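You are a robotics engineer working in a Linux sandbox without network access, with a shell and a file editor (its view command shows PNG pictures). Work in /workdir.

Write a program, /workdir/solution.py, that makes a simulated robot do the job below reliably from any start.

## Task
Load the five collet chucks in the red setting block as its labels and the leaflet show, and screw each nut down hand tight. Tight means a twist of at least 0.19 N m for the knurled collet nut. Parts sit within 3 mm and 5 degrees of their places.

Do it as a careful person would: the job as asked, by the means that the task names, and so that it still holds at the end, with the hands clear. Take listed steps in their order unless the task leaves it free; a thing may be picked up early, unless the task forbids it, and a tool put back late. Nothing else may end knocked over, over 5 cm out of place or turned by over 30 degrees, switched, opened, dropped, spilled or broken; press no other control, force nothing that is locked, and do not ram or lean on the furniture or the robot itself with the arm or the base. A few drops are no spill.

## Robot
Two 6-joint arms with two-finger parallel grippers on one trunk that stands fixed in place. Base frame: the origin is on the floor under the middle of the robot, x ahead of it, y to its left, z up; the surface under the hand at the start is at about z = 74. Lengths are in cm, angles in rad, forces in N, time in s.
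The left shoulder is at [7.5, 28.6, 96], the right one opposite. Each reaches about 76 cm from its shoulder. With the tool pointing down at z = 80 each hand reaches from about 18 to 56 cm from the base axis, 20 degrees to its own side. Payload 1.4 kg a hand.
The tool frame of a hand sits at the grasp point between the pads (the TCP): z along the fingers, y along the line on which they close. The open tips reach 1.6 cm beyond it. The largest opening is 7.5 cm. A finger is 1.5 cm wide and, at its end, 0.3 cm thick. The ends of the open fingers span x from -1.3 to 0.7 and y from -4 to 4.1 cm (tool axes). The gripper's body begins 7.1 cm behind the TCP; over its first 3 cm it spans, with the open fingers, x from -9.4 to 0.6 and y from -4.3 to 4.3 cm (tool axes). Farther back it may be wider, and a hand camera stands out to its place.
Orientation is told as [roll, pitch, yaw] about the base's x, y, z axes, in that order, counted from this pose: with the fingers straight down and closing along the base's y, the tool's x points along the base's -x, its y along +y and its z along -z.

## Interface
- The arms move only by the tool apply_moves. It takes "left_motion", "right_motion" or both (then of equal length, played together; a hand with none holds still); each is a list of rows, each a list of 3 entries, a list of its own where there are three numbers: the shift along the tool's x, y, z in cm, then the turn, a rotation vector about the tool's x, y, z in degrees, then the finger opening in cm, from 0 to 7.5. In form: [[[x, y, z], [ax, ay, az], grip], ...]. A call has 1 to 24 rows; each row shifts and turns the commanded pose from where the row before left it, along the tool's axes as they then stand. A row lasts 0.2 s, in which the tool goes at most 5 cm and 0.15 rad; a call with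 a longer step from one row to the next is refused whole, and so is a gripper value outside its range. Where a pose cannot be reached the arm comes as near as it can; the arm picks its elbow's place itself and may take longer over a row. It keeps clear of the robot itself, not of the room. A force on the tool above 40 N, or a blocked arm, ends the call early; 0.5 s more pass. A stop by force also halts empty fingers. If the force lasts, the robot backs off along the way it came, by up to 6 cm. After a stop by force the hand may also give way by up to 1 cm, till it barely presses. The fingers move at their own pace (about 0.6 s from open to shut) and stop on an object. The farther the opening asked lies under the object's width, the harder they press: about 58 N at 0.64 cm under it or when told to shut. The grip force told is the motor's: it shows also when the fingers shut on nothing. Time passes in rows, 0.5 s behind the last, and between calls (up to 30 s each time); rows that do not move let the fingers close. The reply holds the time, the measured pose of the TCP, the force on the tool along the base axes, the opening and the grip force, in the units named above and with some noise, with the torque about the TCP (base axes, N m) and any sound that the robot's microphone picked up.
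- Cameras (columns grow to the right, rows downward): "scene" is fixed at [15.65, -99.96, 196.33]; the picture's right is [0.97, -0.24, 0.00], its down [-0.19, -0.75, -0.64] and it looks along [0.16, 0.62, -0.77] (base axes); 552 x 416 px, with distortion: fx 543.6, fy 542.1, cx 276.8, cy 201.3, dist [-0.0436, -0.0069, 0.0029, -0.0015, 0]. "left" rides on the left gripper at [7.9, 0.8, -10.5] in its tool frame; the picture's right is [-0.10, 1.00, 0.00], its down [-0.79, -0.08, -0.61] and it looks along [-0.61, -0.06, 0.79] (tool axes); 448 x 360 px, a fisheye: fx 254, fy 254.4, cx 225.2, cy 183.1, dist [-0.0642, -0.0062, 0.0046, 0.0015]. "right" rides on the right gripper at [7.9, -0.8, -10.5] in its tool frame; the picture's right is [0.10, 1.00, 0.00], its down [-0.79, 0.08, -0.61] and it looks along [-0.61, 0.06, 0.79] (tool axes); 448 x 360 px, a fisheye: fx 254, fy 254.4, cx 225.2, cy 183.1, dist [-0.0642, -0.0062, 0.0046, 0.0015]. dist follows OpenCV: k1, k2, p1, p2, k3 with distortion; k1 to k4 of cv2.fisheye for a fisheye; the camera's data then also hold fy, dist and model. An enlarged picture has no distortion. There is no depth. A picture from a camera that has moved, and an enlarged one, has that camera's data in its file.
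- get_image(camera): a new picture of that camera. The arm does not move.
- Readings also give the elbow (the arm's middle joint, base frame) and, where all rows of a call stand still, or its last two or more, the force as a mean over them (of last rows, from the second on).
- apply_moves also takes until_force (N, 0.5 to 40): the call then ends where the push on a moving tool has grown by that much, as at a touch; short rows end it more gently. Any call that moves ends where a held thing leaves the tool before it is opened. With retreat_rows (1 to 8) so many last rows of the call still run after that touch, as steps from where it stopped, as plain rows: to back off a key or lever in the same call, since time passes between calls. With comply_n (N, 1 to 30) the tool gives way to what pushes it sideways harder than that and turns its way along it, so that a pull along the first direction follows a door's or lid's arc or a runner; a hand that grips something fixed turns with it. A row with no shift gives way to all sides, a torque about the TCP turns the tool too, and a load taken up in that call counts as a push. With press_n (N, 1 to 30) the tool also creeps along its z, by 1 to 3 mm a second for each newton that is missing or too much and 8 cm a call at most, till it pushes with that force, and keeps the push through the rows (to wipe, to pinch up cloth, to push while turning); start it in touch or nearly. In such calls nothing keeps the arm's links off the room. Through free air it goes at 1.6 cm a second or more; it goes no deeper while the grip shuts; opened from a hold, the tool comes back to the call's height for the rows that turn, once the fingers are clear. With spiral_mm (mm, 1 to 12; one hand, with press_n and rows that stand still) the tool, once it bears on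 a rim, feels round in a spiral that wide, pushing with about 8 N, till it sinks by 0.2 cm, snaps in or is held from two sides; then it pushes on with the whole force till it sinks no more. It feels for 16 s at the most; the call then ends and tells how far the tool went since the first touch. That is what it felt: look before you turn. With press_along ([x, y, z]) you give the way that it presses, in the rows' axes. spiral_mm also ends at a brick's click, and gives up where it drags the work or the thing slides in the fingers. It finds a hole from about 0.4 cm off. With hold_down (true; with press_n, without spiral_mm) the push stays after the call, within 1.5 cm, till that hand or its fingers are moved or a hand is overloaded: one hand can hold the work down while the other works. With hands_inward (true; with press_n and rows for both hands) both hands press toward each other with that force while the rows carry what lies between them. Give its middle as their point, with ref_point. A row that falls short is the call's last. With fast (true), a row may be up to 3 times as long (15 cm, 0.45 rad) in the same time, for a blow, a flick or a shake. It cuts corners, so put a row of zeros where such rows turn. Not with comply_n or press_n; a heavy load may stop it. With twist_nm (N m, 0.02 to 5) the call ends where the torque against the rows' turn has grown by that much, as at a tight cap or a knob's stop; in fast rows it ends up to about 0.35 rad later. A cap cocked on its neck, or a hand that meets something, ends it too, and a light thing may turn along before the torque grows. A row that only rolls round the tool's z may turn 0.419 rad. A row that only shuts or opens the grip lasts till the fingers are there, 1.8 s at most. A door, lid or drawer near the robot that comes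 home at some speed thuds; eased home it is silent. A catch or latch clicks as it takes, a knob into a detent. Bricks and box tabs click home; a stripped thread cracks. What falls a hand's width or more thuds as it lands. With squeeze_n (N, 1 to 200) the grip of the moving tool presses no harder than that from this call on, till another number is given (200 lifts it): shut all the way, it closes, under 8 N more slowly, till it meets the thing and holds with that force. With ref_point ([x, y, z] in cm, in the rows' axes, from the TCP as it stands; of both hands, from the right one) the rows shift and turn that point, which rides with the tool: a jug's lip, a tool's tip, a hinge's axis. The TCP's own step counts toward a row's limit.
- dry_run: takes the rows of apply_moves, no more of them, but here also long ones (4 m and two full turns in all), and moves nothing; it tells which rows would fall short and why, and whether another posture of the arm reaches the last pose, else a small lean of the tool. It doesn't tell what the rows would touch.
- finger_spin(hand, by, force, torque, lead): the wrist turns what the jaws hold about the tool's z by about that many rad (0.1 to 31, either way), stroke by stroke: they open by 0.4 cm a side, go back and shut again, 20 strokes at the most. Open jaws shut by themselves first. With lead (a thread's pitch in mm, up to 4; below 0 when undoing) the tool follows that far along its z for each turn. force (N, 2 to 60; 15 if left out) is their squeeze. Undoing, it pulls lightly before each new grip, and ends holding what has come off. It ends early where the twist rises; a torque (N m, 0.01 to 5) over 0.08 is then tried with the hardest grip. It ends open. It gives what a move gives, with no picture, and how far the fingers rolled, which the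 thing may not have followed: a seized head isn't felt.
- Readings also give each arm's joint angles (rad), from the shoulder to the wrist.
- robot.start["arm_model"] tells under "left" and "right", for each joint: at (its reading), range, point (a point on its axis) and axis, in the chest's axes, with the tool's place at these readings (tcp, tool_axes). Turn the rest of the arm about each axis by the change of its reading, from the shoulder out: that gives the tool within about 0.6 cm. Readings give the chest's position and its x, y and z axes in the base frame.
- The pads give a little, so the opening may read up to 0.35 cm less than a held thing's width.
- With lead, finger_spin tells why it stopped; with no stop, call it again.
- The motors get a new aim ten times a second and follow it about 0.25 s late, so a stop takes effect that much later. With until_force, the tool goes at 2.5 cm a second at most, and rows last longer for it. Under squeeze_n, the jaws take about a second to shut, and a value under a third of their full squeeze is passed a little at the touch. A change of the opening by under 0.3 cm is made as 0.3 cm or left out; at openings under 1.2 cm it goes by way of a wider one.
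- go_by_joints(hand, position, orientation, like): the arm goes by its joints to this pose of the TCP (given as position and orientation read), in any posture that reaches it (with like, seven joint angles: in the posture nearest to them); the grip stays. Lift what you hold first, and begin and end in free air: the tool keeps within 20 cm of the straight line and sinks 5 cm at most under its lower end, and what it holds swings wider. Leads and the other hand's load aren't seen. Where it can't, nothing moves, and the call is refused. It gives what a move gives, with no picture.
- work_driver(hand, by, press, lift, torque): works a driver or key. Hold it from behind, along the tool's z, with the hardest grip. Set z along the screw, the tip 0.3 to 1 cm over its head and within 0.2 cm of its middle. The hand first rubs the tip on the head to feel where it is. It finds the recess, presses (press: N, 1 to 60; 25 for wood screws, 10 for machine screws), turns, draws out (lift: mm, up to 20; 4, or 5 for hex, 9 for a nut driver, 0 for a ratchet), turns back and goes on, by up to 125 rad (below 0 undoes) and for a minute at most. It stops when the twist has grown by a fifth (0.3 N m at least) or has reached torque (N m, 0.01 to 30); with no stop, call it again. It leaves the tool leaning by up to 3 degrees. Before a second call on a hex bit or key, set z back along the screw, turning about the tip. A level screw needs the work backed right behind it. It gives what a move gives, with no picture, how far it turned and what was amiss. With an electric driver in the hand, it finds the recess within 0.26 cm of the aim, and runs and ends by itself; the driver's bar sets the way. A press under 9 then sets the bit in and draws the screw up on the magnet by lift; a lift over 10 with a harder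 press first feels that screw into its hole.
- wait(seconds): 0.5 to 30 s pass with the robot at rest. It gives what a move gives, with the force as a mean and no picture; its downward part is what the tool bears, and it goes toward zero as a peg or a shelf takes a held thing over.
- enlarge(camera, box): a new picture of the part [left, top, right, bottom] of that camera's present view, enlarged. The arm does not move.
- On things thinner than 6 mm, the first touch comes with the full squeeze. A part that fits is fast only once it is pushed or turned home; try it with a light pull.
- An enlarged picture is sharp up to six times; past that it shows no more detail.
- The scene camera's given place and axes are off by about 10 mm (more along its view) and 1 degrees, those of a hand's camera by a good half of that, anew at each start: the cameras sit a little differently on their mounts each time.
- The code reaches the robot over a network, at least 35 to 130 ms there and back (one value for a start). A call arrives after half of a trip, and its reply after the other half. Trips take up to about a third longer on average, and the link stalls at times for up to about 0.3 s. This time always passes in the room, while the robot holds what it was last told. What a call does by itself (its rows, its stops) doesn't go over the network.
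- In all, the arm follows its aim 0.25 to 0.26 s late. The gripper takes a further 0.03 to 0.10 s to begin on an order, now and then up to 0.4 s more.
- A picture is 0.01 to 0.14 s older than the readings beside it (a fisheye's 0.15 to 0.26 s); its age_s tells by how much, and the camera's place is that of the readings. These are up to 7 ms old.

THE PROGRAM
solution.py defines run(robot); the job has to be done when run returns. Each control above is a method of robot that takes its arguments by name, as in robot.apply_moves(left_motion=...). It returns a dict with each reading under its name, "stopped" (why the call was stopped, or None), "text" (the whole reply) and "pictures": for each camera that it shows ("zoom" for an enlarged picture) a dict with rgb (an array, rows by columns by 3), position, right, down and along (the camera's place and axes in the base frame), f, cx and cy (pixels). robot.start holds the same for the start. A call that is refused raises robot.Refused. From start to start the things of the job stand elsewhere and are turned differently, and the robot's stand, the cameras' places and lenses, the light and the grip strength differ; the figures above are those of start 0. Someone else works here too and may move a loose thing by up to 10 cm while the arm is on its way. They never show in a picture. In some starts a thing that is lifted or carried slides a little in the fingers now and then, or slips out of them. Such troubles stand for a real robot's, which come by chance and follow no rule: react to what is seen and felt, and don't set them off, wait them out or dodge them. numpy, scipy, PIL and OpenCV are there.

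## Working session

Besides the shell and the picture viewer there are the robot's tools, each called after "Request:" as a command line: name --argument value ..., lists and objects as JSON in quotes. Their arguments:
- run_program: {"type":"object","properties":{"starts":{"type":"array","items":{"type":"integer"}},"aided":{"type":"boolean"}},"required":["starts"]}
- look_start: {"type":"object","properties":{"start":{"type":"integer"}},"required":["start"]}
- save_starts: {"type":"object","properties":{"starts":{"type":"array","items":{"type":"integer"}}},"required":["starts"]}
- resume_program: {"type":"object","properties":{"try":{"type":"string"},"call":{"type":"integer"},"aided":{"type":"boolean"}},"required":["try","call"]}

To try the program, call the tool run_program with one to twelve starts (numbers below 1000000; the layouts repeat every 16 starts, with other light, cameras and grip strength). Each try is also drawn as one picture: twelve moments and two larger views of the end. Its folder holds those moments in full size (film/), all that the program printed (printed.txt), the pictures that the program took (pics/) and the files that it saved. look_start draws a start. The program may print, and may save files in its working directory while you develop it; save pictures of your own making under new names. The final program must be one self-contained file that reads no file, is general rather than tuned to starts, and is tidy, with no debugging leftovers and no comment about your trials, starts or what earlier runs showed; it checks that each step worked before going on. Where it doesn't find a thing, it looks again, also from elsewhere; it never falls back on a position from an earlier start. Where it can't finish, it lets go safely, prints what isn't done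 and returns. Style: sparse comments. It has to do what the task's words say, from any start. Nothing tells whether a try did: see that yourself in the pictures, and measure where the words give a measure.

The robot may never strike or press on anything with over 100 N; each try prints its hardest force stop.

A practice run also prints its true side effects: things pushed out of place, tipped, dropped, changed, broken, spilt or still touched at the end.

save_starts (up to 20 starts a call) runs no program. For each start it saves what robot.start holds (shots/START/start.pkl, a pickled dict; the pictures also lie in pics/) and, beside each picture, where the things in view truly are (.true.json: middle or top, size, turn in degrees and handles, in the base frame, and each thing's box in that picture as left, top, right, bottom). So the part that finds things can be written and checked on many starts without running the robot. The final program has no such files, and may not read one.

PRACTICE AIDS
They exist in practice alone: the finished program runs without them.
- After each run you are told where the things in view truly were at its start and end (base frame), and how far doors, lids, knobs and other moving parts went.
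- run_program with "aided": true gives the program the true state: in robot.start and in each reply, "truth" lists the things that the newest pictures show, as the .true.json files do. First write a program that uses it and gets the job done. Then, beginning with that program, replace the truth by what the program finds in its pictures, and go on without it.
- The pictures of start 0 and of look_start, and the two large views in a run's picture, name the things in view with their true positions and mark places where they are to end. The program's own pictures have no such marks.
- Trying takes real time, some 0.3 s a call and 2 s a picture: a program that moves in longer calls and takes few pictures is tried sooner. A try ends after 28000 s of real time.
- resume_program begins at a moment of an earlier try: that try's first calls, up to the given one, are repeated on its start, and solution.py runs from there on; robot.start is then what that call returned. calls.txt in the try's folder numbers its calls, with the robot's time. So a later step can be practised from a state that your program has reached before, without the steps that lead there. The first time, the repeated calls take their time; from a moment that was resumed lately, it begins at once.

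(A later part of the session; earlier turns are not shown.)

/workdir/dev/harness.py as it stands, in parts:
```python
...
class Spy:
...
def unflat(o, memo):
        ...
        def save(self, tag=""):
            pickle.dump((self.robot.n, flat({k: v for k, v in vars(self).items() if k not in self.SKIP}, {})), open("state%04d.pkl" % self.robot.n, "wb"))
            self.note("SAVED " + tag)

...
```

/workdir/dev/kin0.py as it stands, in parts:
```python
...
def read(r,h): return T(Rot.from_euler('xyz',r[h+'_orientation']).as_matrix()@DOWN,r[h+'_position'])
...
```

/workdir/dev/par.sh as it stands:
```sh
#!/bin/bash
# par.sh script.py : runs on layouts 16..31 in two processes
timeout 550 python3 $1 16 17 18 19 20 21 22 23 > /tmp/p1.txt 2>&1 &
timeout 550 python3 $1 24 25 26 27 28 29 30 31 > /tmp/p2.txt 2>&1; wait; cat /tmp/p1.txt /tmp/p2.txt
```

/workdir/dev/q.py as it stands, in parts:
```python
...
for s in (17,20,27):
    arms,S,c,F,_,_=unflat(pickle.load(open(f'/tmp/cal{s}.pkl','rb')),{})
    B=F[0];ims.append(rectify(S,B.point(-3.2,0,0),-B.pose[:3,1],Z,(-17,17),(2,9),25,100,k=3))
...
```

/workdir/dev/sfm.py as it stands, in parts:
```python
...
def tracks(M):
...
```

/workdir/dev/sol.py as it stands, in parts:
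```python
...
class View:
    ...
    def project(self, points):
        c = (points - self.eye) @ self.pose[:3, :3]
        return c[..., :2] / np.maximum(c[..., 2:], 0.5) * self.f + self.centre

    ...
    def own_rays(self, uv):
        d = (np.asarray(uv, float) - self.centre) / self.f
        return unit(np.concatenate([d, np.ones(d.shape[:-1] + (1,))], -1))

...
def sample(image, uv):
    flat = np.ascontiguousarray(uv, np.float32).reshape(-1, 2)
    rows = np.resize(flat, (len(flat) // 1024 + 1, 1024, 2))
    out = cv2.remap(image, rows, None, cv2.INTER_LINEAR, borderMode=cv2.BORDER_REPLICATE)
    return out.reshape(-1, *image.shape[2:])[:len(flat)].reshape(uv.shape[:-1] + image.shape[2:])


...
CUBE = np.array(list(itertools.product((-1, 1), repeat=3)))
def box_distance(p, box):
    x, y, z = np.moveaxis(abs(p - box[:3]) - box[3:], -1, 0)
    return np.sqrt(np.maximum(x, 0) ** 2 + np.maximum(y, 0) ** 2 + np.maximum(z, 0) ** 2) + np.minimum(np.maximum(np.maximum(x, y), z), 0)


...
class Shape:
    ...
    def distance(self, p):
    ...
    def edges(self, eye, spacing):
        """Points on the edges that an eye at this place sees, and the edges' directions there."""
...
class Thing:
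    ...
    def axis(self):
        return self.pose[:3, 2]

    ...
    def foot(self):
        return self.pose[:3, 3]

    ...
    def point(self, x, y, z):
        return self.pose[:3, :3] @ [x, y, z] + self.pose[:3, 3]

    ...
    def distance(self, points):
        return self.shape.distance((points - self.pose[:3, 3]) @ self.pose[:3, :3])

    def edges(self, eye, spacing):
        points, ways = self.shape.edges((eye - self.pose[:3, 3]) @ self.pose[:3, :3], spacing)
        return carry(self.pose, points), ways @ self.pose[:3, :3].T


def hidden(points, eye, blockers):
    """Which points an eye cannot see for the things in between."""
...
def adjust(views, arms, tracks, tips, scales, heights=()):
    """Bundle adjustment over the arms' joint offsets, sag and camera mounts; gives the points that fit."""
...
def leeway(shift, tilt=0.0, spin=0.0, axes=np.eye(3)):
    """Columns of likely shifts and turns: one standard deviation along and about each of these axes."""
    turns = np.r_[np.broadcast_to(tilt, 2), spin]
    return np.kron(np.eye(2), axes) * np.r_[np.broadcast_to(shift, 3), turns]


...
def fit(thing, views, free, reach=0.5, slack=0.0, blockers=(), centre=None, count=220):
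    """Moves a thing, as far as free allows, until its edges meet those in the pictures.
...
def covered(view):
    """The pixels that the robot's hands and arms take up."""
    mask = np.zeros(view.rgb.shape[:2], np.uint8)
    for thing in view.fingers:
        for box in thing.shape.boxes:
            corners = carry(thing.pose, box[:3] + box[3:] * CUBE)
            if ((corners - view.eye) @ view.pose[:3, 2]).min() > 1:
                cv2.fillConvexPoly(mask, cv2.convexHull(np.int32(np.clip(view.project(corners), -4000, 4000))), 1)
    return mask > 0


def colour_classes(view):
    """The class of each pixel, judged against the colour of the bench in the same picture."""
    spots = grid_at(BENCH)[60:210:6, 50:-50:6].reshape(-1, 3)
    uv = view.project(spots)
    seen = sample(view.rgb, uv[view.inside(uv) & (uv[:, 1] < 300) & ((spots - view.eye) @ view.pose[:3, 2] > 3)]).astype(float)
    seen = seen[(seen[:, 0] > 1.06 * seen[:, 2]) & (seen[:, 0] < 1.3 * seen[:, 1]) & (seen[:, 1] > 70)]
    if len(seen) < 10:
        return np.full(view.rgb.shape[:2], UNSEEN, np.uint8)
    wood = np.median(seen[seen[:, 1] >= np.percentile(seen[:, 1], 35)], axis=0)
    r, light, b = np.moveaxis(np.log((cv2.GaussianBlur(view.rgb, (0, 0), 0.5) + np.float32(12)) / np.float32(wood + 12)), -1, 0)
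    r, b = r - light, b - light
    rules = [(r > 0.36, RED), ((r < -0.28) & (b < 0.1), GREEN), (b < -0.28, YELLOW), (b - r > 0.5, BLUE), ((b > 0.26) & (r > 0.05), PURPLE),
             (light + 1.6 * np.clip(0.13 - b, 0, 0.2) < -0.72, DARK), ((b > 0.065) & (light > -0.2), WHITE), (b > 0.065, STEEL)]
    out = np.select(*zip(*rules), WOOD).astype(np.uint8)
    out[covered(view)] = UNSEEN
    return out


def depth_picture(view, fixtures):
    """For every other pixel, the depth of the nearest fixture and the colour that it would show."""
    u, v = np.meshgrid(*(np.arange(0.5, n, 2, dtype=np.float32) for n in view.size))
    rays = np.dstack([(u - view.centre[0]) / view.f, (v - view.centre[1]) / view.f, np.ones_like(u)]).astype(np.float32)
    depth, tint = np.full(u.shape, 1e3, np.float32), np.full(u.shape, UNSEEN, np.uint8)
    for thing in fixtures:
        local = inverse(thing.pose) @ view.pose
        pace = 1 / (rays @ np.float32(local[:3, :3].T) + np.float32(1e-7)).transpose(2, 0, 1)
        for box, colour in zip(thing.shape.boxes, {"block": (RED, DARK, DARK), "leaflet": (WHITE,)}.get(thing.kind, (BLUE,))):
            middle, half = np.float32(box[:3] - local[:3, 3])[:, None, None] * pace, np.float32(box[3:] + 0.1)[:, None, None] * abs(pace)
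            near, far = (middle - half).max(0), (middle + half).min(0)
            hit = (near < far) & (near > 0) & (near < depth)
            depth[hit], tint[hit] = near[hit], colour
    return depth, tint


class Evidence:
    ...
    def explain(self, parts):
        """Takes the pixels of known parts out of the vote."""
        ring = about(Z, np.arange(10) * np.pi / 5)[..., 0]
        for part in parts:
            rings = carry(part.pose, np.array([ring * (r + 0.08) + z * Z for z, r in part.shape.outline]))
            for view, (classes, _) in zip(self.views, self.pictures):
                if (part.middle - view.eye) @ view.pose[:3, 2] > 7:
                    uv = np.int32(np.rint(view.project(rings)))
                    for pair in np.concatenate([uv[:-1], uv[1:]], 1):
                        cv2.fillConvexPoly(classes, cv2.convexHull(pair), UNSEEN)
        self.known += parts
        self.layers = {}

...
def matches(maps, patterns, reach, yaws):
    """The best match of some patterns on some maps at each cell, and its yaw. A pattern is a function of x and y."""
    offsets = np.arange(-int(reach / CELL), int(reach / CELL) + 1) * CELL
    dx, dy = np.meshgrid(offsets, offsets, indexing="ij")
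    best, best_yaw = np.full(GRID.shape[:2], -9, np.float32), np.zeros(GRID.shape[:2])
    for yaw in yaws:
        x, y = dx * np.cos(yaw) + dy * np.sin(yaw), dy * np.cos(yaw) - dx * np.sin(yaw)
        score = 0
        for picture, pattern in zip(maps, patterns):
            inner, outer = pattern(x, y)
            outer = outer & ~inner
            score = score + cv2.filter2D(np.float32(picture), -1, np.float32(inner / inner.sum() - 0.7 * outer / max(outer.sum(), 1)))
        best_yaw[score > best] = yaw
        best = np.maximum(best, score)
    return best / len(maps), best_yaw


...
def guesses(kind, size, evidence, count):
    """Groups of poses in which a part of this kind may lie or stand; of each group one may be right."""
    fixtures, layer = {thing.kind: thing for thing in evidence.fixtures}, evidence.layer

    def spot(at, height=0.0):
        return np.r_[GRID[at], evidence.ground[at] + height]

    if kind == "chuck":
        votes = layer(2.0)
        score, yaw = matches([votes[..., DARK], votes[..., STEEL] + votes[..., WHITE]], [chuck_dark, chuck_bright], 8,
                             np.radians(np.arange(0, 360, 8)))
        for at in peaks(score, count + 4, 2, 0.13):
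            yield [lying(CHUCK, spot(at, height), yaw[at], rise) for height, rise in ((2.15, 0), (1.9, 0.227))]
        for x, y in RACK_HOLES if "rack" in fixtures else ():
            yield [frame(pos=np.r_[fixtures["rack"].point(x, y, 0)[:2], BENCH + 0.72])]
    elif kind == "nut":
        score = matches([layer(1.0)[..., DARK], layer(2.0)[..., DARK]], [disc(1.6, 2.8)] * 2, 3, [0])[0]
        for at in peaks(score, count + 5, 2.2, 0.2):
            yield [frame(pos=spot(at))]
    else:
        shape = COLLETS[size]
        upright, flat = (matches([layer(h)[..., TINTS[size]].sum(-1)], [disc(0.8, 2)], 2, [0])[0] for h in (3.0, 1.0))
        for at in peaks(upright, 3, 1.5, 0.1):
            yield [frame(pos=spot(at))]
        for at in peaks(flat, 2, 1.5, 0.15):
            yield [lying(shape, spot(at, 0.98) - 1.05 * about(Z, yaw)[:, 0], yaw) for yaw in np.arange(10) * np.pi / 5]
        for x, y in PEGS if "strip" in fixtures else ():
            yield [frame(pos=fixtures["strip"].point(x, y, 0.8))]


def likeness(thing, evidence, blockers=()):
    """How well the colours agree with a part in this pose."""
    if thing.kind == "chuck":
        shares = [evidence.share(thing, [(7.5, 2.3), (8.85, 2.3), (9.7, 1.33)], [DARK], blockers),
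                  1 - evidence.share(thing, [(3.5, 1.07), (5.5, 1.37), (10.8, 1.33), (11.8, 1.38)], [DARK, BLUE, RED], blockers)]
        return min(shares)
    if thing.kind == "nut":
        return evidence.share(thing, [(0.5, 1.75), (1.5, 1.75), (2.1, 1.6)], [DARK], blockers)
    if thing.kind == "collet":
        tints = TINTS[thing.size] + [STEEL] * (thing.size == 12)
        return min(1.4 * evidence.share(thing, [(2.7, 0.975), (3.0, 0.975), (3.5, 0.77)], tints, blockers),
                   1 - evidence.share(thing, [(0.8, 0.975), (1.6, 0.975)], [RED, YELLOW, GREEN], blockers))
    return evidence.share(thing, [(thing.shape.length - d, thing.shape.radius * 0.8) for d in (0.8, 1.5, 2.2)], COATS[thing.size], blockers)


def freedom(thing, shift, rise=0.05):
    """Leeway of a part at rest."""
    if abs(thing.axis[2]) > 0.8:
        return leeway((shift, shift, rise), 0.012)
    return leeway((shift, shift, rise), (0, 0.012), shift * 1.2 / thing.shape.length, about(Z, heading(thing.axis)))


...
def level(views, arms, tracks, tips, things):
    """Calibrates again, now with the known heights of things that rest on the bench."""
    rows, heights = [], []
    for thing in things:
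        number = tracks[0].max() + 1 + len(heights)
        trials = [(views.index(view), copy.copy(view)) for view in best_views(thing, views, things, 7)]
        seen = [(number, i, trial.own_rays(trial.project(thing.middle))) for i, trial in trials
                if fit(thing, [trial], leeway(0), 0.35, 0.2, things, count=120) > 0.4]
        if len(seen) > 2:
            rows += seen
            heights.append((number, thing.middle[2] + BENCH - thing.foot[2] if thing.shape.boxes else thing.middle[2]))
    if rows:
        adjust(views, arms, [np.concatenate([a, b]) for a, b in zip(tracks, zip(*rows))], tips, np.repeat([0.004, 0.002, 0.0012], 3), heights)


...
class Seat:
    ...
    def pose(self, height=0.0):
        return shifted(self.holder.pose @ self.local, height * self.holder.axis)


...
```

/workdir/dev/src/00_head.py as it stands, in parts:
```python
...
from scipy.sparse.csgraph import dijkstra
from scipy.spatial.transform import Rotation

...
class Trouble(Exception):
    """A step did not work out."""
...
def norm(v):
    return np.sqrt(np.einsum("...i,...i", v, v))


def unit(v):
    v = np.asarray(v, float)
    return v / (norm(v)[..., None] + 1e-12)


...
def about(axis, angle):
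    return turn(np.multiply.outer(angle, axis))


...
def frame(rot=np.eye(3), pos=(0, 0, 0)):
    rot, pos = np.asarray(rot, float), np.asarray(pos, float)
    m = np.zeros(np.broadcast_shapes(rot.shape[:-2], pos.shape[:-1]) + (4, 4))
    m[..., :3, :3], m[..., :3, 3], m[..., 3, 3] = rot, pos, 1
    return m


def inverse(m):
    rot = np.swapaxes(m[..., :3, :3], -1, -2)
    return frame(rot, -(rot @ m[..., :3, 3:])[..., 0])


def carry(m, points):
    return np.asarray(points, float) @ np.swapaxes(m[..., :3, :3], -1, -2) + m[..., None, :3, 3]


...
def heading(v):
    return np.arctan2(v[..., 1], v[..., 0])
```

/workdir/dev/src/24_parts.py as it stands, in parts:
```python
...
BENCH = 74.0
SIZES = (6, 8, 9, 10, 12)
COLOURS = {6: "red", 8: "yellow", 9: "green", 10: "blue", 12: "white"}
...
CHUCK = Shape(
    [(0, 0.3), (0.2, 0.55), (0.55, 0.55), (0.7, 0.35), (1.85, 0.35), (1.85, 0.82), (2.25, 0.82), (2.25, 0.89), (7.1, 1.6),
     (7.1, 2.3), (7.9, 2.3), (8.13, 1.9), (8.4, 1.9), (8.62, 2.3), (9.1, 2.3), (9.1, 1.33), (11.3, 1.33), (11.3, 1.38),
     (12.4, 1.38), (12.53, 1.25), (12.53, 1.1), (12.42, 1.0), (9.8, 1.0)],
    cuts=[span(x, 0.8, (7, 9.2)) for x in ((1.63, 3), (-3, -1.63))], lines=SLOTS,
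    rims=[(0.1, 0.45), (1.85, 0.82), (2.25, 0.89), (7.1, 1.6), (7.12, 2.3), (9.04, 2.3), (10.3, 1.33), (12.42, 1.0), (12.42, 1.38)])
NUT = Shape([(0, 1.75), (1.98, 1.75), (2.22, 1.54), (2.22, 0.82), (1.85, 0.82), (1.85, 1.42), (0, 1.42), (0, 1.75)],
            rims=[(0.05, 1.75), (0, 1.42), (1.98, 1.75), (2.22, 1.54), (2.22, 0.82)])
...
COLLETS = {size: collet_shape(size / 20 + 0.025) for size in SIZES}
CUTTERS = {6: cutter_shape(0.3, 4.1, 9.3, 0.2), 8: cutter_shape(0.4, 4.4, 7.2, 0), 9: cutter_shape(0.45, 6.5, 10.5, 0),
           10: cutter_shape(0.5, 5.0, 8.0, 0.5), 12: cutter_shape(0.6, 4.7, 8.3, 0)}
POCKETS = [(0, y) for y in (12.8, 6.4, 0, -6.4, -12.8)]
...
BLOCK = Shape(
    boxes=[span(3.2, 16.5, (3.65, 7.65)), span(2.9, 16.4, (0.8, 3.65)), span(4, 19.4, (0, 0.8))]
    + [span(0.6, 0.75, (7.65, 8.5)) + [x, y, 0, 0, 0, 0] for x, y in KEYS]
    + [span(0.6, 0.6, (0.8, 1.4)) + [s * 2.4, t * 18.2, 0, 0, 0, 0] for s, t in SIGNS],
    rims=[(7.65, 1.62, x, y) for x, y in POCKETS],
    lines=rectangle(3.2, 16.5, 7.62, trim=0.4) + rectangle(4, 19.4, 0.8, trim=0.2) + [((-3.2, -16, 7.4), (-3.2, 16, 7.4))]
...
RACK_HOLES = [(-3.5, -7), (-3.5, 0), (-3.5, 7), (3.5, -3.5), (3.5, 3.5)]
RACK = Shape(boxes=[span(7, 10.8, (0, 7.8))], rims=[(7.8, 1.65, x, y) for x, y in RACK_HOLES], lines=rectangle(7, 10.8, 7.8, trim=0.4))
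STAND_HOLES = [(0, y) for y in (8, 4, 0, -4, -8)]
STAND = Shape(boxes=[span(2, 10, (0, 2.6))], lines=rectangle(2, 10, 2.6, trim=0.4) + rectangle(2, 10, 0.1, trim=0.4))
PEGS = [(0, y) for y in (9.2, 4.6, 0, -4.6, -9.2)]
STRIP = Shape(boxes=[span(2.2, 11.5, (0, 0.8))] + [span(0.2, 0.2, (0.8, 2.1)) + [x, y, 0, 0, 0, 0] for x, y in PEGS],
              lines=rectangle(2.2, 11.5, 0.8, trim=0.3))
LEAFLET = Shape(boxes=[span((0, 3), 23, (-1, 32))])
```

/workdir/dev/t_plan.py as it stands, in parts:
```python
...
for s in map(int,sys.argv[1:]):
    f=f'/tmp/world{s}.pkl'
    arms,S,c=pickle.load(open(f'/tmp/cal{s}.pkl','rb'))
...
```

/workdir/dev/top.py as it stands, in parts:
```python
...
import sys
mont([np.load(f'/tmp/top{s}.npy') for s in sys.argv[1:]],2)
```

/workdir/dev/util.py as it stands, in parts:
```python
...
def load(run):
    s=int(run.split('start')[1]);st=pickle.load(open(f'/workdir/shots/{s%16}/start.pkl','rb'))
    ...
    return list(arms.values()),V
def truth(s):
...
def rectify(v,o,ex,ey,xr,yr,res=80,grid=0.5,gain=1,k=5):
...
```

View /tmp/a.png

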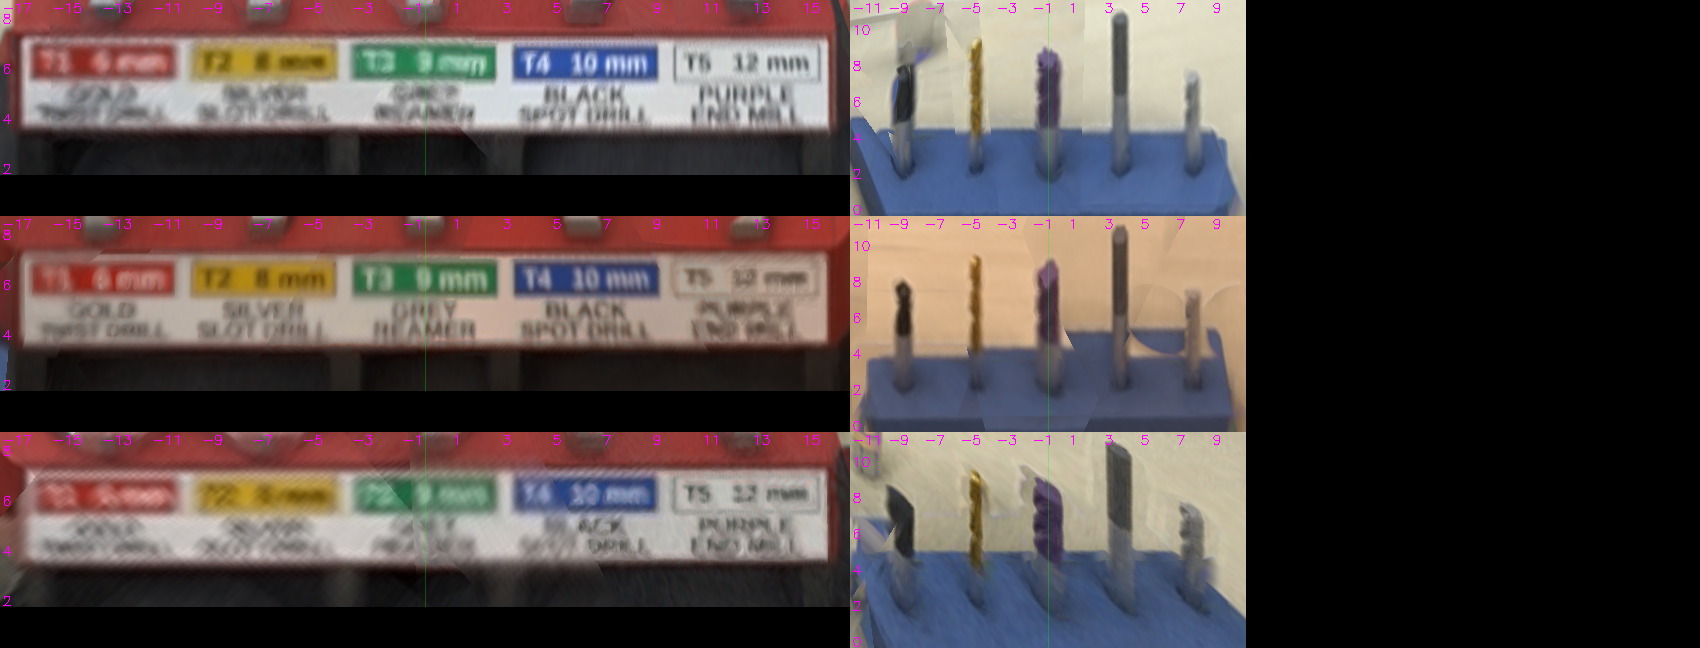

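```bash
cd /workdir/dev; cp src/40_find.py /tmp/40_old.py; cat > src/40_find.py <<'E'
# ---------------------------------------------------------------- finding things

WOOD, DARK, STEEL, WHITE, RED, YELLOW, GREEN, BLUE, PURPLE, UNSEEN = range(10)
TINTS = {6: [RED], 8: [YELLOW], 9: [GREEN], 10: [BLUE], 12: [WHITE, STEEL]}
COATS = {6: [YELLOW], 8: [STEEL, WHITE, WOOD], 9: [DARK, STEEL], 10: [DARK], 12: [PURPLE]}
PAINT = {"block": (RED, DARK, DARK), "leaflet": (WHITE,), "rack": (BLUE,), "stand": (BLUE,), "strip": (BLUE,)}
CELL, SURE = 0.3, 0.45


def covered(view):
    """The pixels that the robot's hands and arms take up."""
    mask = np.zeros(view.rgb.shape[:2], np.uint8)
    for thing in view.fingers:
        for box in thing.shape.boxes:
            corners = carry(thing.pose, box[:3] + box[3:] * CUBE)
            if ((corners - view.eye) @ view.pose[:3, 2]).min() > 1:
                cv2.fillConvexPoly(mask, cv2.convexHull(np.int32(np.clip(view.project(corners), -4000, 4000))), 1)
    return mask > 0


def colour_classes(view):
    """The class of each pixel, judged against the colour of the bench in the same picture."""
    spots = np.mgrid[24:71:1.5, -57:57:1.5, BENCH:BENCH + 1].reshape(3, -1).T
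    uv = view.project(spots)
    seen = sample(view.rgb, uv[view.inside(uv) & (uv[:, 1] < 300) & ((spots - view.eye) @ view.pose[:3, 2] > 3)]).astype(float)
    seen = seen[(seen[:, 0] > 1.06 * seen[:, 2]) & (seen[:, 0] < 1.3 * seen[:, 1]) & (seen[:, 1] > 70)]
    if len(seen) < 10:
        return np.full(view.rgb.shape[:2], UNSEEN, np.uint8)
    wood = np.median(seen[seen[:, 1] >= np.percentile(seen[:, 1], 35)], axis=0)
    r, light, b = np.moveaxis(np.log((cv2.GaussianBlur(view.rgb, (0, 0), 0.5) + np.float32(12)) / np.float32(wood + 12)), -1, 0)
    r, b = r - light, b - light
    rules = [(r > 0.36, RED), ((r < -0.28) & (b < 0.1), GREEN), (b < -0.28, YELLOW), (b - r > 0.5, BLUE),
             ((b > 0.26) & (r > 0.05), PURPLE), (light + 1.6 * np.clip(0.13 - b, 0, 0.2) < -0.72, DARK),
             ((b > 0.065) & (light > -0.2), WHITE), (b > 0.065, STEEL)]
    out = np.select(*zip(*rules), WOOD).astype(np.uint8)
    out[covered(view)] = UNSEEN
    return out


def depth_picture(view, fixtures):
    """For every other pixel, the depth of the nearest fixture and the colour that it would show."""
    u, v = np.meshgrid(*(np.arange(0.5, n, 2, dtype=np.float32) for n in view.size))
    rays = np.dstack([(u - view.centre[0]) / view.f, (v - view.centre[1]) / view.f, np.ones_like(u)]).astype(np.float32)
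    depth, tint = np.full(u.shape, 1e3, np.float32), np.full(u.shape, UNSEEN, np.uint8)
    for thing in fixtures:
        local = inverse(thing.pose) @ view.pose
        pace = 1 / (rays @ np.float32(local[:3, :3].T) + np.float32(1e-7)).transpose(2, 0, 1)
        for box, colour in zip(thing.shape.boxes, PAINT[thing.kind]):
            middle = np.float32(box[:3] - local[:3, 3])[:, None, None] * pace
            half = np.float32(box[3:] + 0.1)[:, None, None] * abs(pace)
            near, far = (middle - half).max(0), (middle + half).min(0)
            hit = (near < far) & (near > 0) & (near < depth)
            depth[hit], tint[hit] = near[hit], colour
    return depth, tint


class Evidence:
    """Votes of several pictures on the colour at any point, and maps of them over a patch of the bench."""

    def __init__(self, views, things=(), bench=None, middle=(46, 0), half=(38, 72)):
        self.views, self.pictures, self.known, self.layers = list(views), [], [], {}
        self.fixtures = [thing for thing in things if thing.kind in PAINT]
        ranges = (np.arange(m - h, m + h, CELL) for m, h in zip(middle, np.broadcast_to(half, 2)))
        self.grid = np.stack(np.meshgrid(*ranges, indexing="ij"), -1)
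        self.ground, self.paint = np.full(self.grid.shape[:2], BENCH), np.full(self.grid.shape[:2], WOOD)
        self.usable = np.ones(self.ground.shape, bool) if bench is None else beyond(bench, self.grid) < 1.0
        for thing in self.fixtures:
            local = carry(inverse(thing.pose), self.at(BENCH))
            if thing.kind == "leaflet":
                self.usable &= (local[..., 0] < -1.5) | (abs(local[..., 1]) > 24.5)
                continue
            for box, colour in list(zip(thing.shape.boxes, PAINT[thing.kind]))[::-1]:
                inside = (abs(local[..., :2]) < box[3:5]).all(-1)
                self.ground[inside], self.paint[inside] = BENCH + box[2] + box[5], colour
        for view in views:
            classes = colour_classes(view)
            depth, tint = (a.repeat(2, 0).repeat(2, 1) for a in depth_picture(view, self.fixtures))
            self.pictures.append((np.where(classes == tint, UNSEEN + classes, classes).astype(np.uint8), depth.astype(np.float16)))
        self.explain([thing for thing in things if thing.kind not in PAINT])

    @property
    def things(self):
        return self.fixtures + self.known

    def at(self, height):
        return np.dstack([self.grid, np.broadcast_to(height, self.grid.shape[:2])])

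    def spot(self, cell, height=0.0):
        return np.r_[self.grid[cell], self.ground[cell] + height]

    def explain(self, parts):
        """Takes the pixels of known parts out of the vote."""
        ring = about(Z, np.arange(10) * np.pi / 5)[..., 0]
        for part in parts:
            rings = carry(part.pose, np.array([ring * (r + 0.08) + z * Z for z, r in part.shape.outline]))
            for view, (classes, _) in zip(self.views, self.pictures):
                if (part.middle - view.eye) @ view.pose[:3, 2] > 7:
                    uv = np.int32(np.rint(view.project(rings)))
                    for pair in np.concatenate([uv[:-1], uv[1:]], 1):
                        cv2.fillConvexPoly(classes, cv2.convexHull(pair), UNSEEN)
        self.known += parts
        self.layers = {} if parts else self.layers

    def layer(self, height):
        if height not in self.layers:
            self.layers[height] = np.float16(self.votes(self.at(self.ground + height))[0] * self.usable[..., None])
        return np.float32(self.layers[height])

    def solid(self, height):
        """The share of the pictures that see something other than the ground through each cell at this height."""
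        votes = self.layer(height)
        others = (np.arange(UNSEEN) != WOOD) & (np.arange(UNSEEN) != self.paint[..., None])
        return (votes * others).sum(-1) * (self.ground < BENCH + 1)

    def votes(self, points, normals=None):
        flat = np.float32(points).reshape(-1, 3)
        tally = np.zeros((len(flat), 2 * UNSEEN + 1), np.float32)
        for view, (classes, depth) in zip(self.views, self.pictures):
            x, y, z = ((flat - np.float32(view.eye)) @ np.float32(view.pose[:3, :3])).T
            scale = np.float32(view.f) / np.maximum(z, 1)
            u, v = x * scale + np.float32(view.centre[0] + 0.5), y * scale + np.float32(view.centre[1] + 0.5)
            which = np.nonzero((z > 8) & (u > 0) & (v > 0) & (u < view.size[0]) & (v < view.size[1]))[0]
            if normals is not None:
                which = which[(unit(view.eye - flat[which]) * normals[which]).sum(1) > 0.25]
            pixel = v[which].astype(int), u[which].astype(int)
            tally[which, classes[pixel]] += (z[which] < depth[pixel] + 0.5) * np.minimum(scale[which] / 8, 2) ** 2
        doubtful = tally[:, UNSEEN + 1:2 * UNSEEN]
        tally = tally[:, :UNSEEN] + 0.15 * np.pad(doubtful, ((0, 0), (1, 0)))
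        weight = tally.sum(1, keepdims=True)
        return (tally / (weight + 0.15)).reshape(*np.shape(points)[:-1], UNSEEN), weight.reshape(np.shape(points)[:-1])

    def shares(self, thing, bands):
        """How much of some bands (z, r) round a thing shows each colour."""
        out = about(Z, np.arange(12) * np.pi / 6)[..., 0]
        points = carry(thing.pose, np.vstack([out * r + z * Z for z, r in bands]))
        votes, weight = self.votes(points, np.tile(out @ thing.pose[:3, :3].T, (len(bands), 1)))
        return weight @ votes / (weight.sum() + 0.5)


def bench_outline(evidence):
    """The lines (a, b, c) that bound the bench's top."""
    wood = ndimage.binary_opening(evidence.layer(0.0)[..., WOOD] > 0.8, iterations=5)
    labels = ndimage.label(wood)[0]
    inner = labels[(abs(evidence.grid - (45, 0)) < (15, 40)).all(-1) & wood]
    return ConvexHull(evidence.grid[np.isin(labels, inner)]).equations


def beyond(outline, points):
    return functools.reduce(np.maximum, (np.asarray(points)[..., :2] @ line[:2] + line[2] for line in outline))


def peaks(score, count, apart, least):
    score, out = np.array(score, np.float32), []
    while len(out) < count and score.max() > least:
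        at = np.unravel_index(score.argmax(), score.shape)
        out.append(at)
        cv2.circle(score, (int(at[1]), int(at[0])), int(apart / CELL), -9, -1)
    return out


def matches(maps, patterns, reach, yaws=(0,)):
    """The best match of some patterns on some maps at each cell, and its yaw. A pattern is a function of x and y."""
    offsets = np.arange(-int(reach / CELL), int(reach / CELL) + 1) * CELL
    dx, dy = np.meshgrid(offsets, offsets, indexing="ij")
    best, best_yaw = np.full(maps[0].shape, -9, np.float32), np.zeros(maps[0].shape)
    for yaw in yaws:
        x, y = dx * np.cos(yaw) + dy * np.sin(yaw), dy * np.cos(yaw) - dx * np.sin(yaw)
        score = 0
        for picture, pattern in zip(maps, patterns):
            inner, outer = pattern(x, y)
            outer = outer & ~inner
            score = score + cv2.filter2D(np.float32(picture), -1, np.float32(inner / inner.sum() - 0.7 * outer / max(outer.sum(), 1)))
        best_yaw[score > best] = yaw
        best = np.maximum(best, score)
    return best / len(maps), best_yaw


def best_views(thing, views, blockers, count=5):
    spots = np.vstack([thing.middle, (thing.corners + 2 * thing.middle) / 3])
    rated = []
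    for view in views:
        seen = view.inside(view.project(spots)) & ((spots - view.eye) @ view.pose[:3, 2] > 5)
        if seen.any():
            seen &= ~hidden(spots, view.eye, [b for b in blockers if b is not thing] + view.fingers)
            rated.append((seen.mean() ** 2 * min(view.f / norm(thing.middle - view.eye), 25), view))
    rated.sort(key=lambda r: -r[0])
    return [view for rate, view in rated[:count] if rate > max(1, 0.35 * rated[0][0])]


def find_fixture(kind, evidence, others):
    shape = FIXTURES[kind]
    box = shape.boxes[0]
    votes = evidence.votes(evidence.at(BENCH + box[2] + box[5]))[0][..., PAINT[kind][0]]
    for other in others:
        body = other.shape.boxes[0]
        votes[box_distance(carry(inverse(other.pose), evidence.at(BENCH + body[2])), body) < 0.2] = 0

    def pattern(x, y):
        holes = sum(np.hypot(x - a, y - b) < r for _, r, a, b in shape.rims) > 0
        return (abs(x) < box[3]) & (abs(y) < box[4]) & ~np.array(holes), (abs(x) < box[3] + 1.2) & (abs(y) < box[4] + 1.2)

    score, yaw = matches([votes], [pattern], np.hypot(box[3], box[4]) + 1.5, np.radians(np.arange(-90, 90, 3)))
    options = []
    for at, flip in itertools.product(peaks(score, 2, 3, 0.15), (0, np.pi) if shape is RACK else (0,)):
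        thing = Thing(kind, shape, frame(about(Z, yaw[at] + flip), np.r_[evidence.grid[at], BENCH]))
        thing.rating = fit(thing, best_views(thing, evidence.views, others, 8), leeway(0.35, 0, 0.02), 0.8, blockers=others)
        options.append((thing.rating + score[at], thing))
    return max(options, key=lambda o: o[0])[1] if options else None


def find_leaflet(cloud, block):
    points = cloud[(abs(cloud[:, 0] - block.foot[0] - 26) < 20) & (abs(cloud[:, 2] - BENCH - 15) < 12)]
    best = (11, None)
    for yaw in np.arange(-0.7, 0.7, 0.02):
        rot = about(Z, yaw) @ about(Y, np.radians(30))
        depth = points @ rot[:, 0]
        near = abs(depth[:, None] - depth) < 0.6
        if len(points) and near.sum(1).max() > best[0]:
            best = (near.sum(1).max(), rot, points[near[near.sum(1).argmax()]])
    if best[1] is None:
        return None
    local = best[2] @ best[1]
    local = local[abs(local[:, 1] - np.median(local[:, 1])) < 30]
    middle = best[1] @ [local[:, 0].mean(), (local[:, 1].min() + local[:, 1].max()) / 2, 0]
    return Thing("leaflet", LEAFLET, frame(best[1], middle + best[1][:, 2] * (BENCH - middle[2]) / best[1][2, 2]))


def find_fixtures(evidence, cloud):
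    found = []
    for kind in FIXTURES:
        found += filter(None, [find_fixture(kind, evidence, found)])
    if not found or found[0].kind != "block":
        raise Trouble("the setting block is not in sight")
    return found + list(filter(None, [find_leaflet(cloud, found[0])]))


def read_labels(evidence, block):
    """The size that the colour of each pocket's label asks for."""
    band = np.array([(-3.2, y, z) for y in np.linspace(-2.4, 2.4, 13) for z in (6.0, 6.3, 6.6)])
    votes = [evidence.votes(carry(block.pose, band + y * Y))[0].mean(0) for _, y in POCKETS]
    return max(itertools.permutations(SIZES), key=lambda sizes: sum(v[TINTS[size]].sum() for v, size in zip(votes, sizes)))


def lying(shape, middle, yaw, rise=0.0):
    rot = about(Z, yaw) @ about(Y, np.pi / 2 - rise)
    return frame(rot, middle - shape.length / 2 * rot[:, 2])


def standing(shape, foot):
    """The poses of a part on its foot and on its head."""
    return [frame(pos=foot), frame(about(X, np.pi), foot + shape.length * Z)]


def disc(inner, outer):
    return lambda x, y: (np.hypot(x, y) < inner, np.hypot(x, y) < outer)


def outline_of(shape, border):
    def pattern(x, y):
        away = shape.distance(np.stack([y, 0 * y, x + shape.length / 2], -1)).clip(0) * (abs(y) > 0.8 * shape.radius * (shape is not CHUCK))
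        away = np.maximum(away, abs(x) - shape.length / 2)
        return away <= 0.1, away < border
    return pattern


def chuck_dark(x, y):
    x = x + 6.25
    return ((abs(x - 8.1) < 1) & (abs(y) < 2.1) | (abs(x - 9.7) < 0.6) & (abs(y) < 1.2) | (abs(x - 1.1) < 1.1) & (abs(y) < 0.45),
            (abs(x - 7) < 6.3) & (abs(y) < 2.9))


def guesses(kind, shape, evidence, count):
    """Groups of poses in which a part of this kind may lie or stand; of each group one may be right."""
    fixtures, spot = {thing.kind: thing for thing in evidence.fixtures}, evidence.spot
    yaws, flips = np.radians(np.arange(0, 180, 6)), (0, np.pi)
    if kind == "chuck":
        maps = [evidence.layer(2.0)[..., DARK] * (evidence.ground < BENCH + 1), evidence.solid(2.0)]
        score, yaw = matches(maps, [chuck_dark, outline_of(CHUCK, 1.2)], 8, np.r_[yaws, yaws + np.pi])
        for at in peaks(score, count + 4, 2, 0.2):
            yield [lying(CHUCK, spot(at, height), yaw[at], rise) for height, rise in ((2.15, 0), (1.9, 0.227))]
        for x, y in RACK_HOLES if "rack" in fixtures else ():
            yield [frame(pos=np.r_[fixtures["rack"].point(x, y, 0)[:2], BENCH + 0.72])]
        return
    if kind == "nut":
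        score = matches([evidence.layer(h)[..., DARK] for h in (1.0, 2.0)], [disc(1.6, 2.8)] * 2, 3)[0]
        for at in peaks(score * (evidence.ground < BENCH + 1), count + 3, 2.2, 0.25):
            yield standing(NUT, spot(at))
    if kind == "collet":
        for at in peaks(matches([evidence.solid(3.0)], [disc(0.8, 2)], 2)[0], count + 3, 1.5, 0.15):
            yield [frame(pos=spot(at))]
        for x, y in PEGS if "strip" in fixtures else ():
            yield [frame(pos=fixtures["strip"].point(x, y, 0.8))]
    score, yaw = matches([evidence.solid(round(shape.radius, 1))], [outline_of(shape, 1.0)], shape.length / 2 + 2, yaws)
    for at in peaks(score, count + 1, 1.5, 0.22):
        yield [lying(shape, spot(at, shape.radius), yaw[at] + flip) for flip in flips] + standing(shape, spot(at))[1:] * (kind == "collet")


def likeness(thing, evidence):
    """How well the colours agree with a part in this pose."""
    if thing.kind == "chuck":
        return min(evidence.shares(thing, [(7.5, 2.3), (8.85, 2.3), (9.7, 1.33)])[DARK],
                   1 - evidence.shares(thing, [(3.5, 1.07), (5.5, 1.37), (10.8, 1.33), (11.8, 1.38)])[[BLUE, RED]].sum())
    if thing.kind == "nut":
        return evidence.shares(thing, [(0.5, 1.75), (1.5, 1.75), (2.1, 1.6)])[DARK]
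    if thing.kind == "collet":
        ring, body = evidence.shares(thing, [(2.7, 0.975), (3.0, 0.975)]), evidence.shares(thing, [(0.8, 0.975), (1.6, 0.975)])
        others = [tints[0] for size, tints in TINTS.items() if size not in (thing.size, 12)]
        return min(1.3 * ring[TINTS[thing.size]].sum() - 2 * ring[others].sum(), 1 - body[[RED, YELLOW, GREEN]].sum())
    return evidence.shares(thing, [(thing.shape.length - d, thing.shape.radius * 0.5) for d in (0.8, 1.5, 2.2)])[COATS[thing.size]].sum()


def freedom(thing, shift, rise=0.05):
    """Leeway of a part at rest."""
    if abs(thing.axis[2]) > 0.8:
        return leeway((shift, shift, rise), 0.012)
    return leeway((shift, shift, rise), (0, 0.012), shift * 1.2 / thing.shape.length, about(Z, heading(thing.axis)))


def clash(a, b):
    line = carry(a.pose, np.outer(np.linspace(0.1, 0.9, 7) * a.shape.length, Z))
    return b.distance(line).min() < 0.4 or norm(a.middle - b.middle) < 1.5


def rate(options, evidence, shift=0.25):
    """Fits the likeliest of these parts to the pictures; each gets a rating."""
    options = [(likeness(t, evidence), t) for t in options if not any(clash(t, k) for k in evidence.known)]
    options = [t for like, t in sorted(options, key=lambda o: -o[0])[:3] if like > max(0.2, 0.6 * max(o[0] for o in options))]
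    views = options and best_views(options[0], evidence.views, evidence.things)
    for thing in options if views else ():
        thing.rating = fit(thing, views, freedom(thing, shift), 2 * shift, blockers=evidence.things, count=120)
        thing.rating *= min(likeness(thing, evidence), 0.7) / 0.7
    return options


def find_in_stand(evidence, stand, sizes):
    """Which of these cutters stands in which hole."""
    table = {}
    for size, (x, y) in itertools.product(sizes, STAND_HOLES):
        cutter = new_part("cutter", size, frame(pos=stand.point(x, y, 0.4)))
        above = evidence.shares(cutter, [(cutter.shape.length + d, 0.1) for d in (0.7, 1.2)])[[DARK, YELLOW, PURPLE]].sum()
        rate([cutter], evidence, 0.1)
        cutter.rating *= 1 - above
        table[size, (x, y)] = cutter
    holes = max(itertools.permutations(STAND_HOLES, len(sizes)), key=lambda h: sum(table[key].rating for key in zip(sizes, h)))
    return [table[key] for key in zip(sizes, holes)]


def find_parts(evidence, missing):
    """Looks for these (kind, size) of parts; gives those that it is sure of, and the doubtful ones."""
    missing, sure, doubtful = list(missing), [], []

    def choose(rated, least=SURE):
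        chosen = []
        for thing in sorted(rated, key=lambda t: -t.rating):
            if thing.rating > 0.2 and (thing.kind, thing.size) in missing and not any(clash(thing, t) for t in chosen):
                (chosen if thing.rating > least else doubtful).append(thing)
                if thing.rating > least:
                    missing.remove((thing.kind, thing.size))
        evidence.explain(chosen)
        sure.extend(chosen)

    for stand in (t for t in evidence.fixtures if t.kind == "stand"):
        choose(find_in_stand(evidence, stand, [size for kind, size in missing if kind == "cutter"]), 0.3)
    for kind in ("chuck", "nut", "collet", "cutter"):
        wanted = [size for other, size in missing if other == kind]
        for sizes in [[size] for size in wanted] if kind == "cutter" else [set(wanted)] * bool(wanted):
            groups = guesses(kind, new_part(kind, min(sizes), None).shape, evidence, len(wanted))
            choose([t for poses in groups for t in rate([new_part(kind, size, pose) for pose in poses for size in sizes], evidence)])
    return sure, [t for t in doubtful if not any(clash(t, other) for other in sure)]


def leftovers(evidence):
    """Places where something unexplained shows, then places that no picture shows well; the largest first."""
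    low = ndimage.binary_erosion(evidence.usable & (evidence.ground < BENCH + 1), iterations=3)
    for part in evidence.known:
        low &= part.distance(evidence.at(part.middle[2])) > 1.0
    odd = np.maximum(evidence.solid(1.0) - 0.3, evidence.solid(3.0))
    blind = np.clip(1 - evidence.votes(evidence.at(BENCH + 1.5))[1] / 1.5, 0, 1)
    return [evidence.spot(at, 1.5) for picture, least in ((odd, 0.15), (blind, 0.25))
            for at in peaks(cv2.blur(np.float32(picture * low), (7, 7)), 5, 7, least)]


def level(views, arms, tracks, tips, things):
    """Calibrates again, now with the known heights of things that rest on the bench."""
    rows, heights = [], []
    for thing in things:
        number = tracks[0].max() + 1 + len(heights)
        trials = [(views.index(view), copy.copy(view)) for view in best_views(thing, views, things, 7)]
        seen = [(number, i, trial.own_rays(trial.project(thing.middle))) for i, trial in trials
                if fit(thing, [trial], leeway(0), 0.35, 0.2, things, count=120) > 0.4]
        if len(seen) > 2:
            rows += seen
            heights.append((number, thing.middle[2] + BENCH - thing.foot[2]))
    if rows:
        adjust(views, arms, [np.concatenate([a, b]) for a, b in zip(tracks, zip(*rows))], tips, np.repeat([0.004, 0.002, 0.0012], 3), heights)
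    for thing in things:
        thing.pose[2, 3] = BENCH
        thing.rating = fit(thing, best_views(thing, views, things, 8), leeway((0.3, 0.3, 0), 0, 0.01), 0.6, blockers=things)
E
cat >> src/24_parts.py <<'E'
FIXTURES = {"block": BLOCK, "rack": RACK, "stand": STAND, "strip": STRIP}
KINDS = ("chuck", "collet", "cutter", "nut")


def new_part(kind, size, pose):
    shape = {"chuck": CHUCK, "nut": NUT}.get(kind) or {"collet": COLLETS, "cutter": CUTTERS}[kind][size]
    return Thing(kind, shape, pose, size)
E
python3 - <<'E'
import re
p='/workdir/dev/src/24_parts.py';s=open(p).read();s=s.replace('(-1, 32))])\n\n\nFIXTURES','(-1, 32))])\nFIXTURES').replace('(-1, 32))])\n\nFIXTURES','(-1, 32))])\nFIXTURES');open(p,'w').write(s)
p='/workdir/dev/src/00_head.py';s=open(p).read();s=s.replace('from scipy.spatial.transform','from scipy.spatial import ConvexHull\nfrom scipy.spatial.transform');open(p,'w').write(s)
E
cat build.py; python3 build.py harness.py
cat > t_find.py <<'E'
from util import *
import sys,time
ALL=[(k,z if k in('collet','cutter') else 0) for k in KINDS for z in SIZES]
for s in map(int,sys.argv[1:]):
    arms,S,c,F,_,_=unflat(pickle.load(open(f'/tmp/cal{s}.pkl','rb')),{})
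    t1=time.time();ev=Evidence(S);bench=bench_outline(ev);lab=read_labels(ev,F[0]);T=truth(s);off=np.r_[F[2].foot[:2]-[u for u in T if 'purple' in u['name']][0]['centre'][:2],0]
    ev=Evidence(S,F,bench);sure,doubt=find_parts(ev,ALL);txt=f'{s} '+('' if lab==SIZES else str(lab))
    for kind in KINDS:
        txt+=' '+kind[:2]+':'
        for t in sorted([t for t in sure if t.kind==kind],key=lambda t:t.size)+[t for t in doubt if t.kind==kind]:
            nm=COLOURS[t.size] if kind=='collet' else {6:'gold',8:'silver',9:'grey',10:'black',12:'purple',0:''}[t.size]
            d=min([norm(t.middle-off-u['centre']) for u in T if (kind=='cutter' or kind in u['name'].split()[-1]) and nm in u['name']]+[99])
            txt+=('?' if t in doubt else '')+'%d%s%s '%(100*t.rating,'' if d<1 or kind=='nut' else 'X','' if t.upright or kind=='chuck' else 'L' if t.axis[2]>-.5 else 'D')
    left=leftovers(ev) if len(sure)<20 else []
    print(txt,len(sure),'t%.0f'%(time.time()-t1),[p[:2].round().astype(int).tolist() for p in left],flush=True)
    pickle.dump(flat(F+sure,{}),open(f'/tmp/world{s}.pkl','wb'));np.save(f'/tmp/bench{s}.npy',bench)
    f=f'/tmp/mos{s}.npy'
    if not os.path.exists(f): np.save(f,rectify(S,np.array([0,0,75.5]),-Y,X,(-66,66),(10,80),5.6,100))
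    im=np.load(f);px=lambda p:(int((66-p[1])*5.6),int((80-p[0])*5.6))
    for t in sure+F+doubt:
        P=t.edges(t.middle+[0,0,300],.3)[0] if t.kind!='leaflet' else t.corners
        for p in P: cv2.circle(im,px(p),0,(0,255,0) if t in F else (255,0,255) if t in sure else (255,255,0))
    for i,p in enumerate(left): cv2.putText(im,str(i),px(p),0,.6,(255,0,0),2)
    for p in ev.grid[abs(beyond(bench,ev.grid))<.1]: cv2.circle(im,px(p),0,(0,0,255))
    cv2.putText(im,str(s),(5,40),0,1,(255,0,0),2);np.save(f'/tmp/top{s}.npy',im)
E
./par.sh t_find.py
```

```text
import glob,sys
def text(extra=()):
    return ''.join(open(f).read() for f in sorted(glob.glob('/workdir/dev/src/*.py')))+''.join('\n\n'+open(f).read() for f in extra)
if __name__=='__main__':
    open('/workdir/dev/sol.py','w').write(text(['/workdir/dev/harness.py']))
    open('/workdir/solution.py','w').write(text(sys.argv[1:]).rstrip()+'\n')
16  ch:82 80 76 72 71  co:87 73L 72 73 ?32 ?21XD  cu:80 78 80 81 50  nu:87 86 83 82 82  19 t17 [[40, -8], [34, 55], [69, 55], [79, 54], [25, 2], [57, -23], [56, -4], [56, -16], [25, -68], [56, 3]]
17  ch:85 82 75 72  co:83 70L 78 74 ?36 ?33XL ?30XL ?26XD ?24XL ?22XL ?21XL ?20XL ?20XL ?20XL  cu:85 83 81 57 64  nu:84 84 83 82 78  18 t18 [[26, -19], [25, 3], [33, -55], [70, -55], [26, -55], [56, 16], [57, 23], [56, 9], [56, 2], [52, 28]]
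18  ch:83 82 82 79 67  co:82 67 74 70 68  cu:92 79 80 67 57  nu:88 86 84 83 77  20 t17 []
19  ch:82 82 81 77 ?40X ?39 ?38 ?36X  co:83 67 57 67 57  cu:82 78 86 71 60  nu:83 83 82 80 79  19 t17 [[25, 32], [39, -70], [31, -70], [73, -70], [50, -70], [57, -18], [56, 5], [56, -10], [52, -24], [56, -3]]
20  ch:73 72 67 67 ?39 ?29X  co:72 71 56 58 49  cu:86 54 79 72 42  nu:84 81 81 80 76  19 t15 [[49, 55], [31, 1], [43, -64], [74, 65], [64, -64], [62, 6], [62, -9], [62, -2], [62, 13], [58, -18]]
21  ch:85 82 78 75 75  co:80 72 70 75L 59  cu:83 79 87 84 71  nu:84 84 82 81 79  20 t15 []
22  ch:89 83 78 73  co:86 76 77X 83L 65  cu:80 76 83 79 61  nu:86 85 84 79 70  19 t16 [[39, -70], [46, -70], [53, -69], [32, -69], [31, 47], [61, -10], [61, -3], [61, 4], [62, -19], [56, -23]]
23  ch:79 75 73 71 70  co:79 65 54 62 57  cu:64 76 83 71 54  nu:84 82 81 78 78  20 t16 []
24  ch:75 67 66 51 50  co:70L 63 66 63 57  cu:86 82 69 67 65  nu:81 80 79 78 ?24 ?20D ?20  19 t17 [[30, 1], [34, -55], [30, -15], [30, -8], [73, -55], [62, -2], [62, 6], [62, 13], [62, 20], [51, 44]]
25  ch:76 75 75 72 64  co:76 74 66 68 ?32XL ?32XL ?29  cu:90 74 68 55 58  nu:84 83 83 81 80  19 t17 [[41, -70], [30, -69], [69, -70], [33, -10], [70, 59], [61, -15], [61, -8], [61, 0], [61, 7], [57, -23]]
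26  ch:85 84 80 74 72  co:80 76 81X 70 ?32XL ?32XL ?31XL ?30XL ?29XL ?27XL ?27XD ?25XL ?25XD ?23XL ?22X ?22X  cu:88 77 74 75 58  nu:86 85 85 84 83  19 t17 [[40, -65], [31, -65], [72, -64], [27, -18], [71, 64], [55, 11], [52, -18], [55, -10], [55, 4], [40, -22]]
27  ch:79 79 79 72 70  co:72 67 61 64L 72L  cu:57 68 59 72 52  nu:86 85 83 81 70  20 t15 []
28  ch:81 79 79 78 77  co:81 75 69 63 49  cu:72 80 87 69 62  nu:87 85 85 84 83  20 t17 []
29  ch:79 79 75 74 72  co:77 66X 54 48  cu:71 63 67 70 43  nu:80 79 77 73 72  19 t17 [[39, -46], [40, -65], [72, 64], [75, -65], [30, -65], [51, -19], [55, -11], [55, -2], [55, 9], [40, -26]]
30  ch:83 81 81 78 77  co:59 66 65 51 ?39  cu:62 68 79 68 53  nu:84 78 78 71 69  19 t18 [[58, -24], [40, -65], [74, -65], [82, -65], [75, 64], [61, -13], [61, -6], [61, 1], [61, 9], [57, 18]]
31  ch:82 78 74 73 49  co:81 74 64 65  cu:76 77 88 70 61  nu:89 85 84 83 81  19 t16 [[41, -64], [76, 64], [31, -17], [72, -64], [33, -64], [62, -8], [62, -1], [62, 7], [62, 14], [58, -18]]
```

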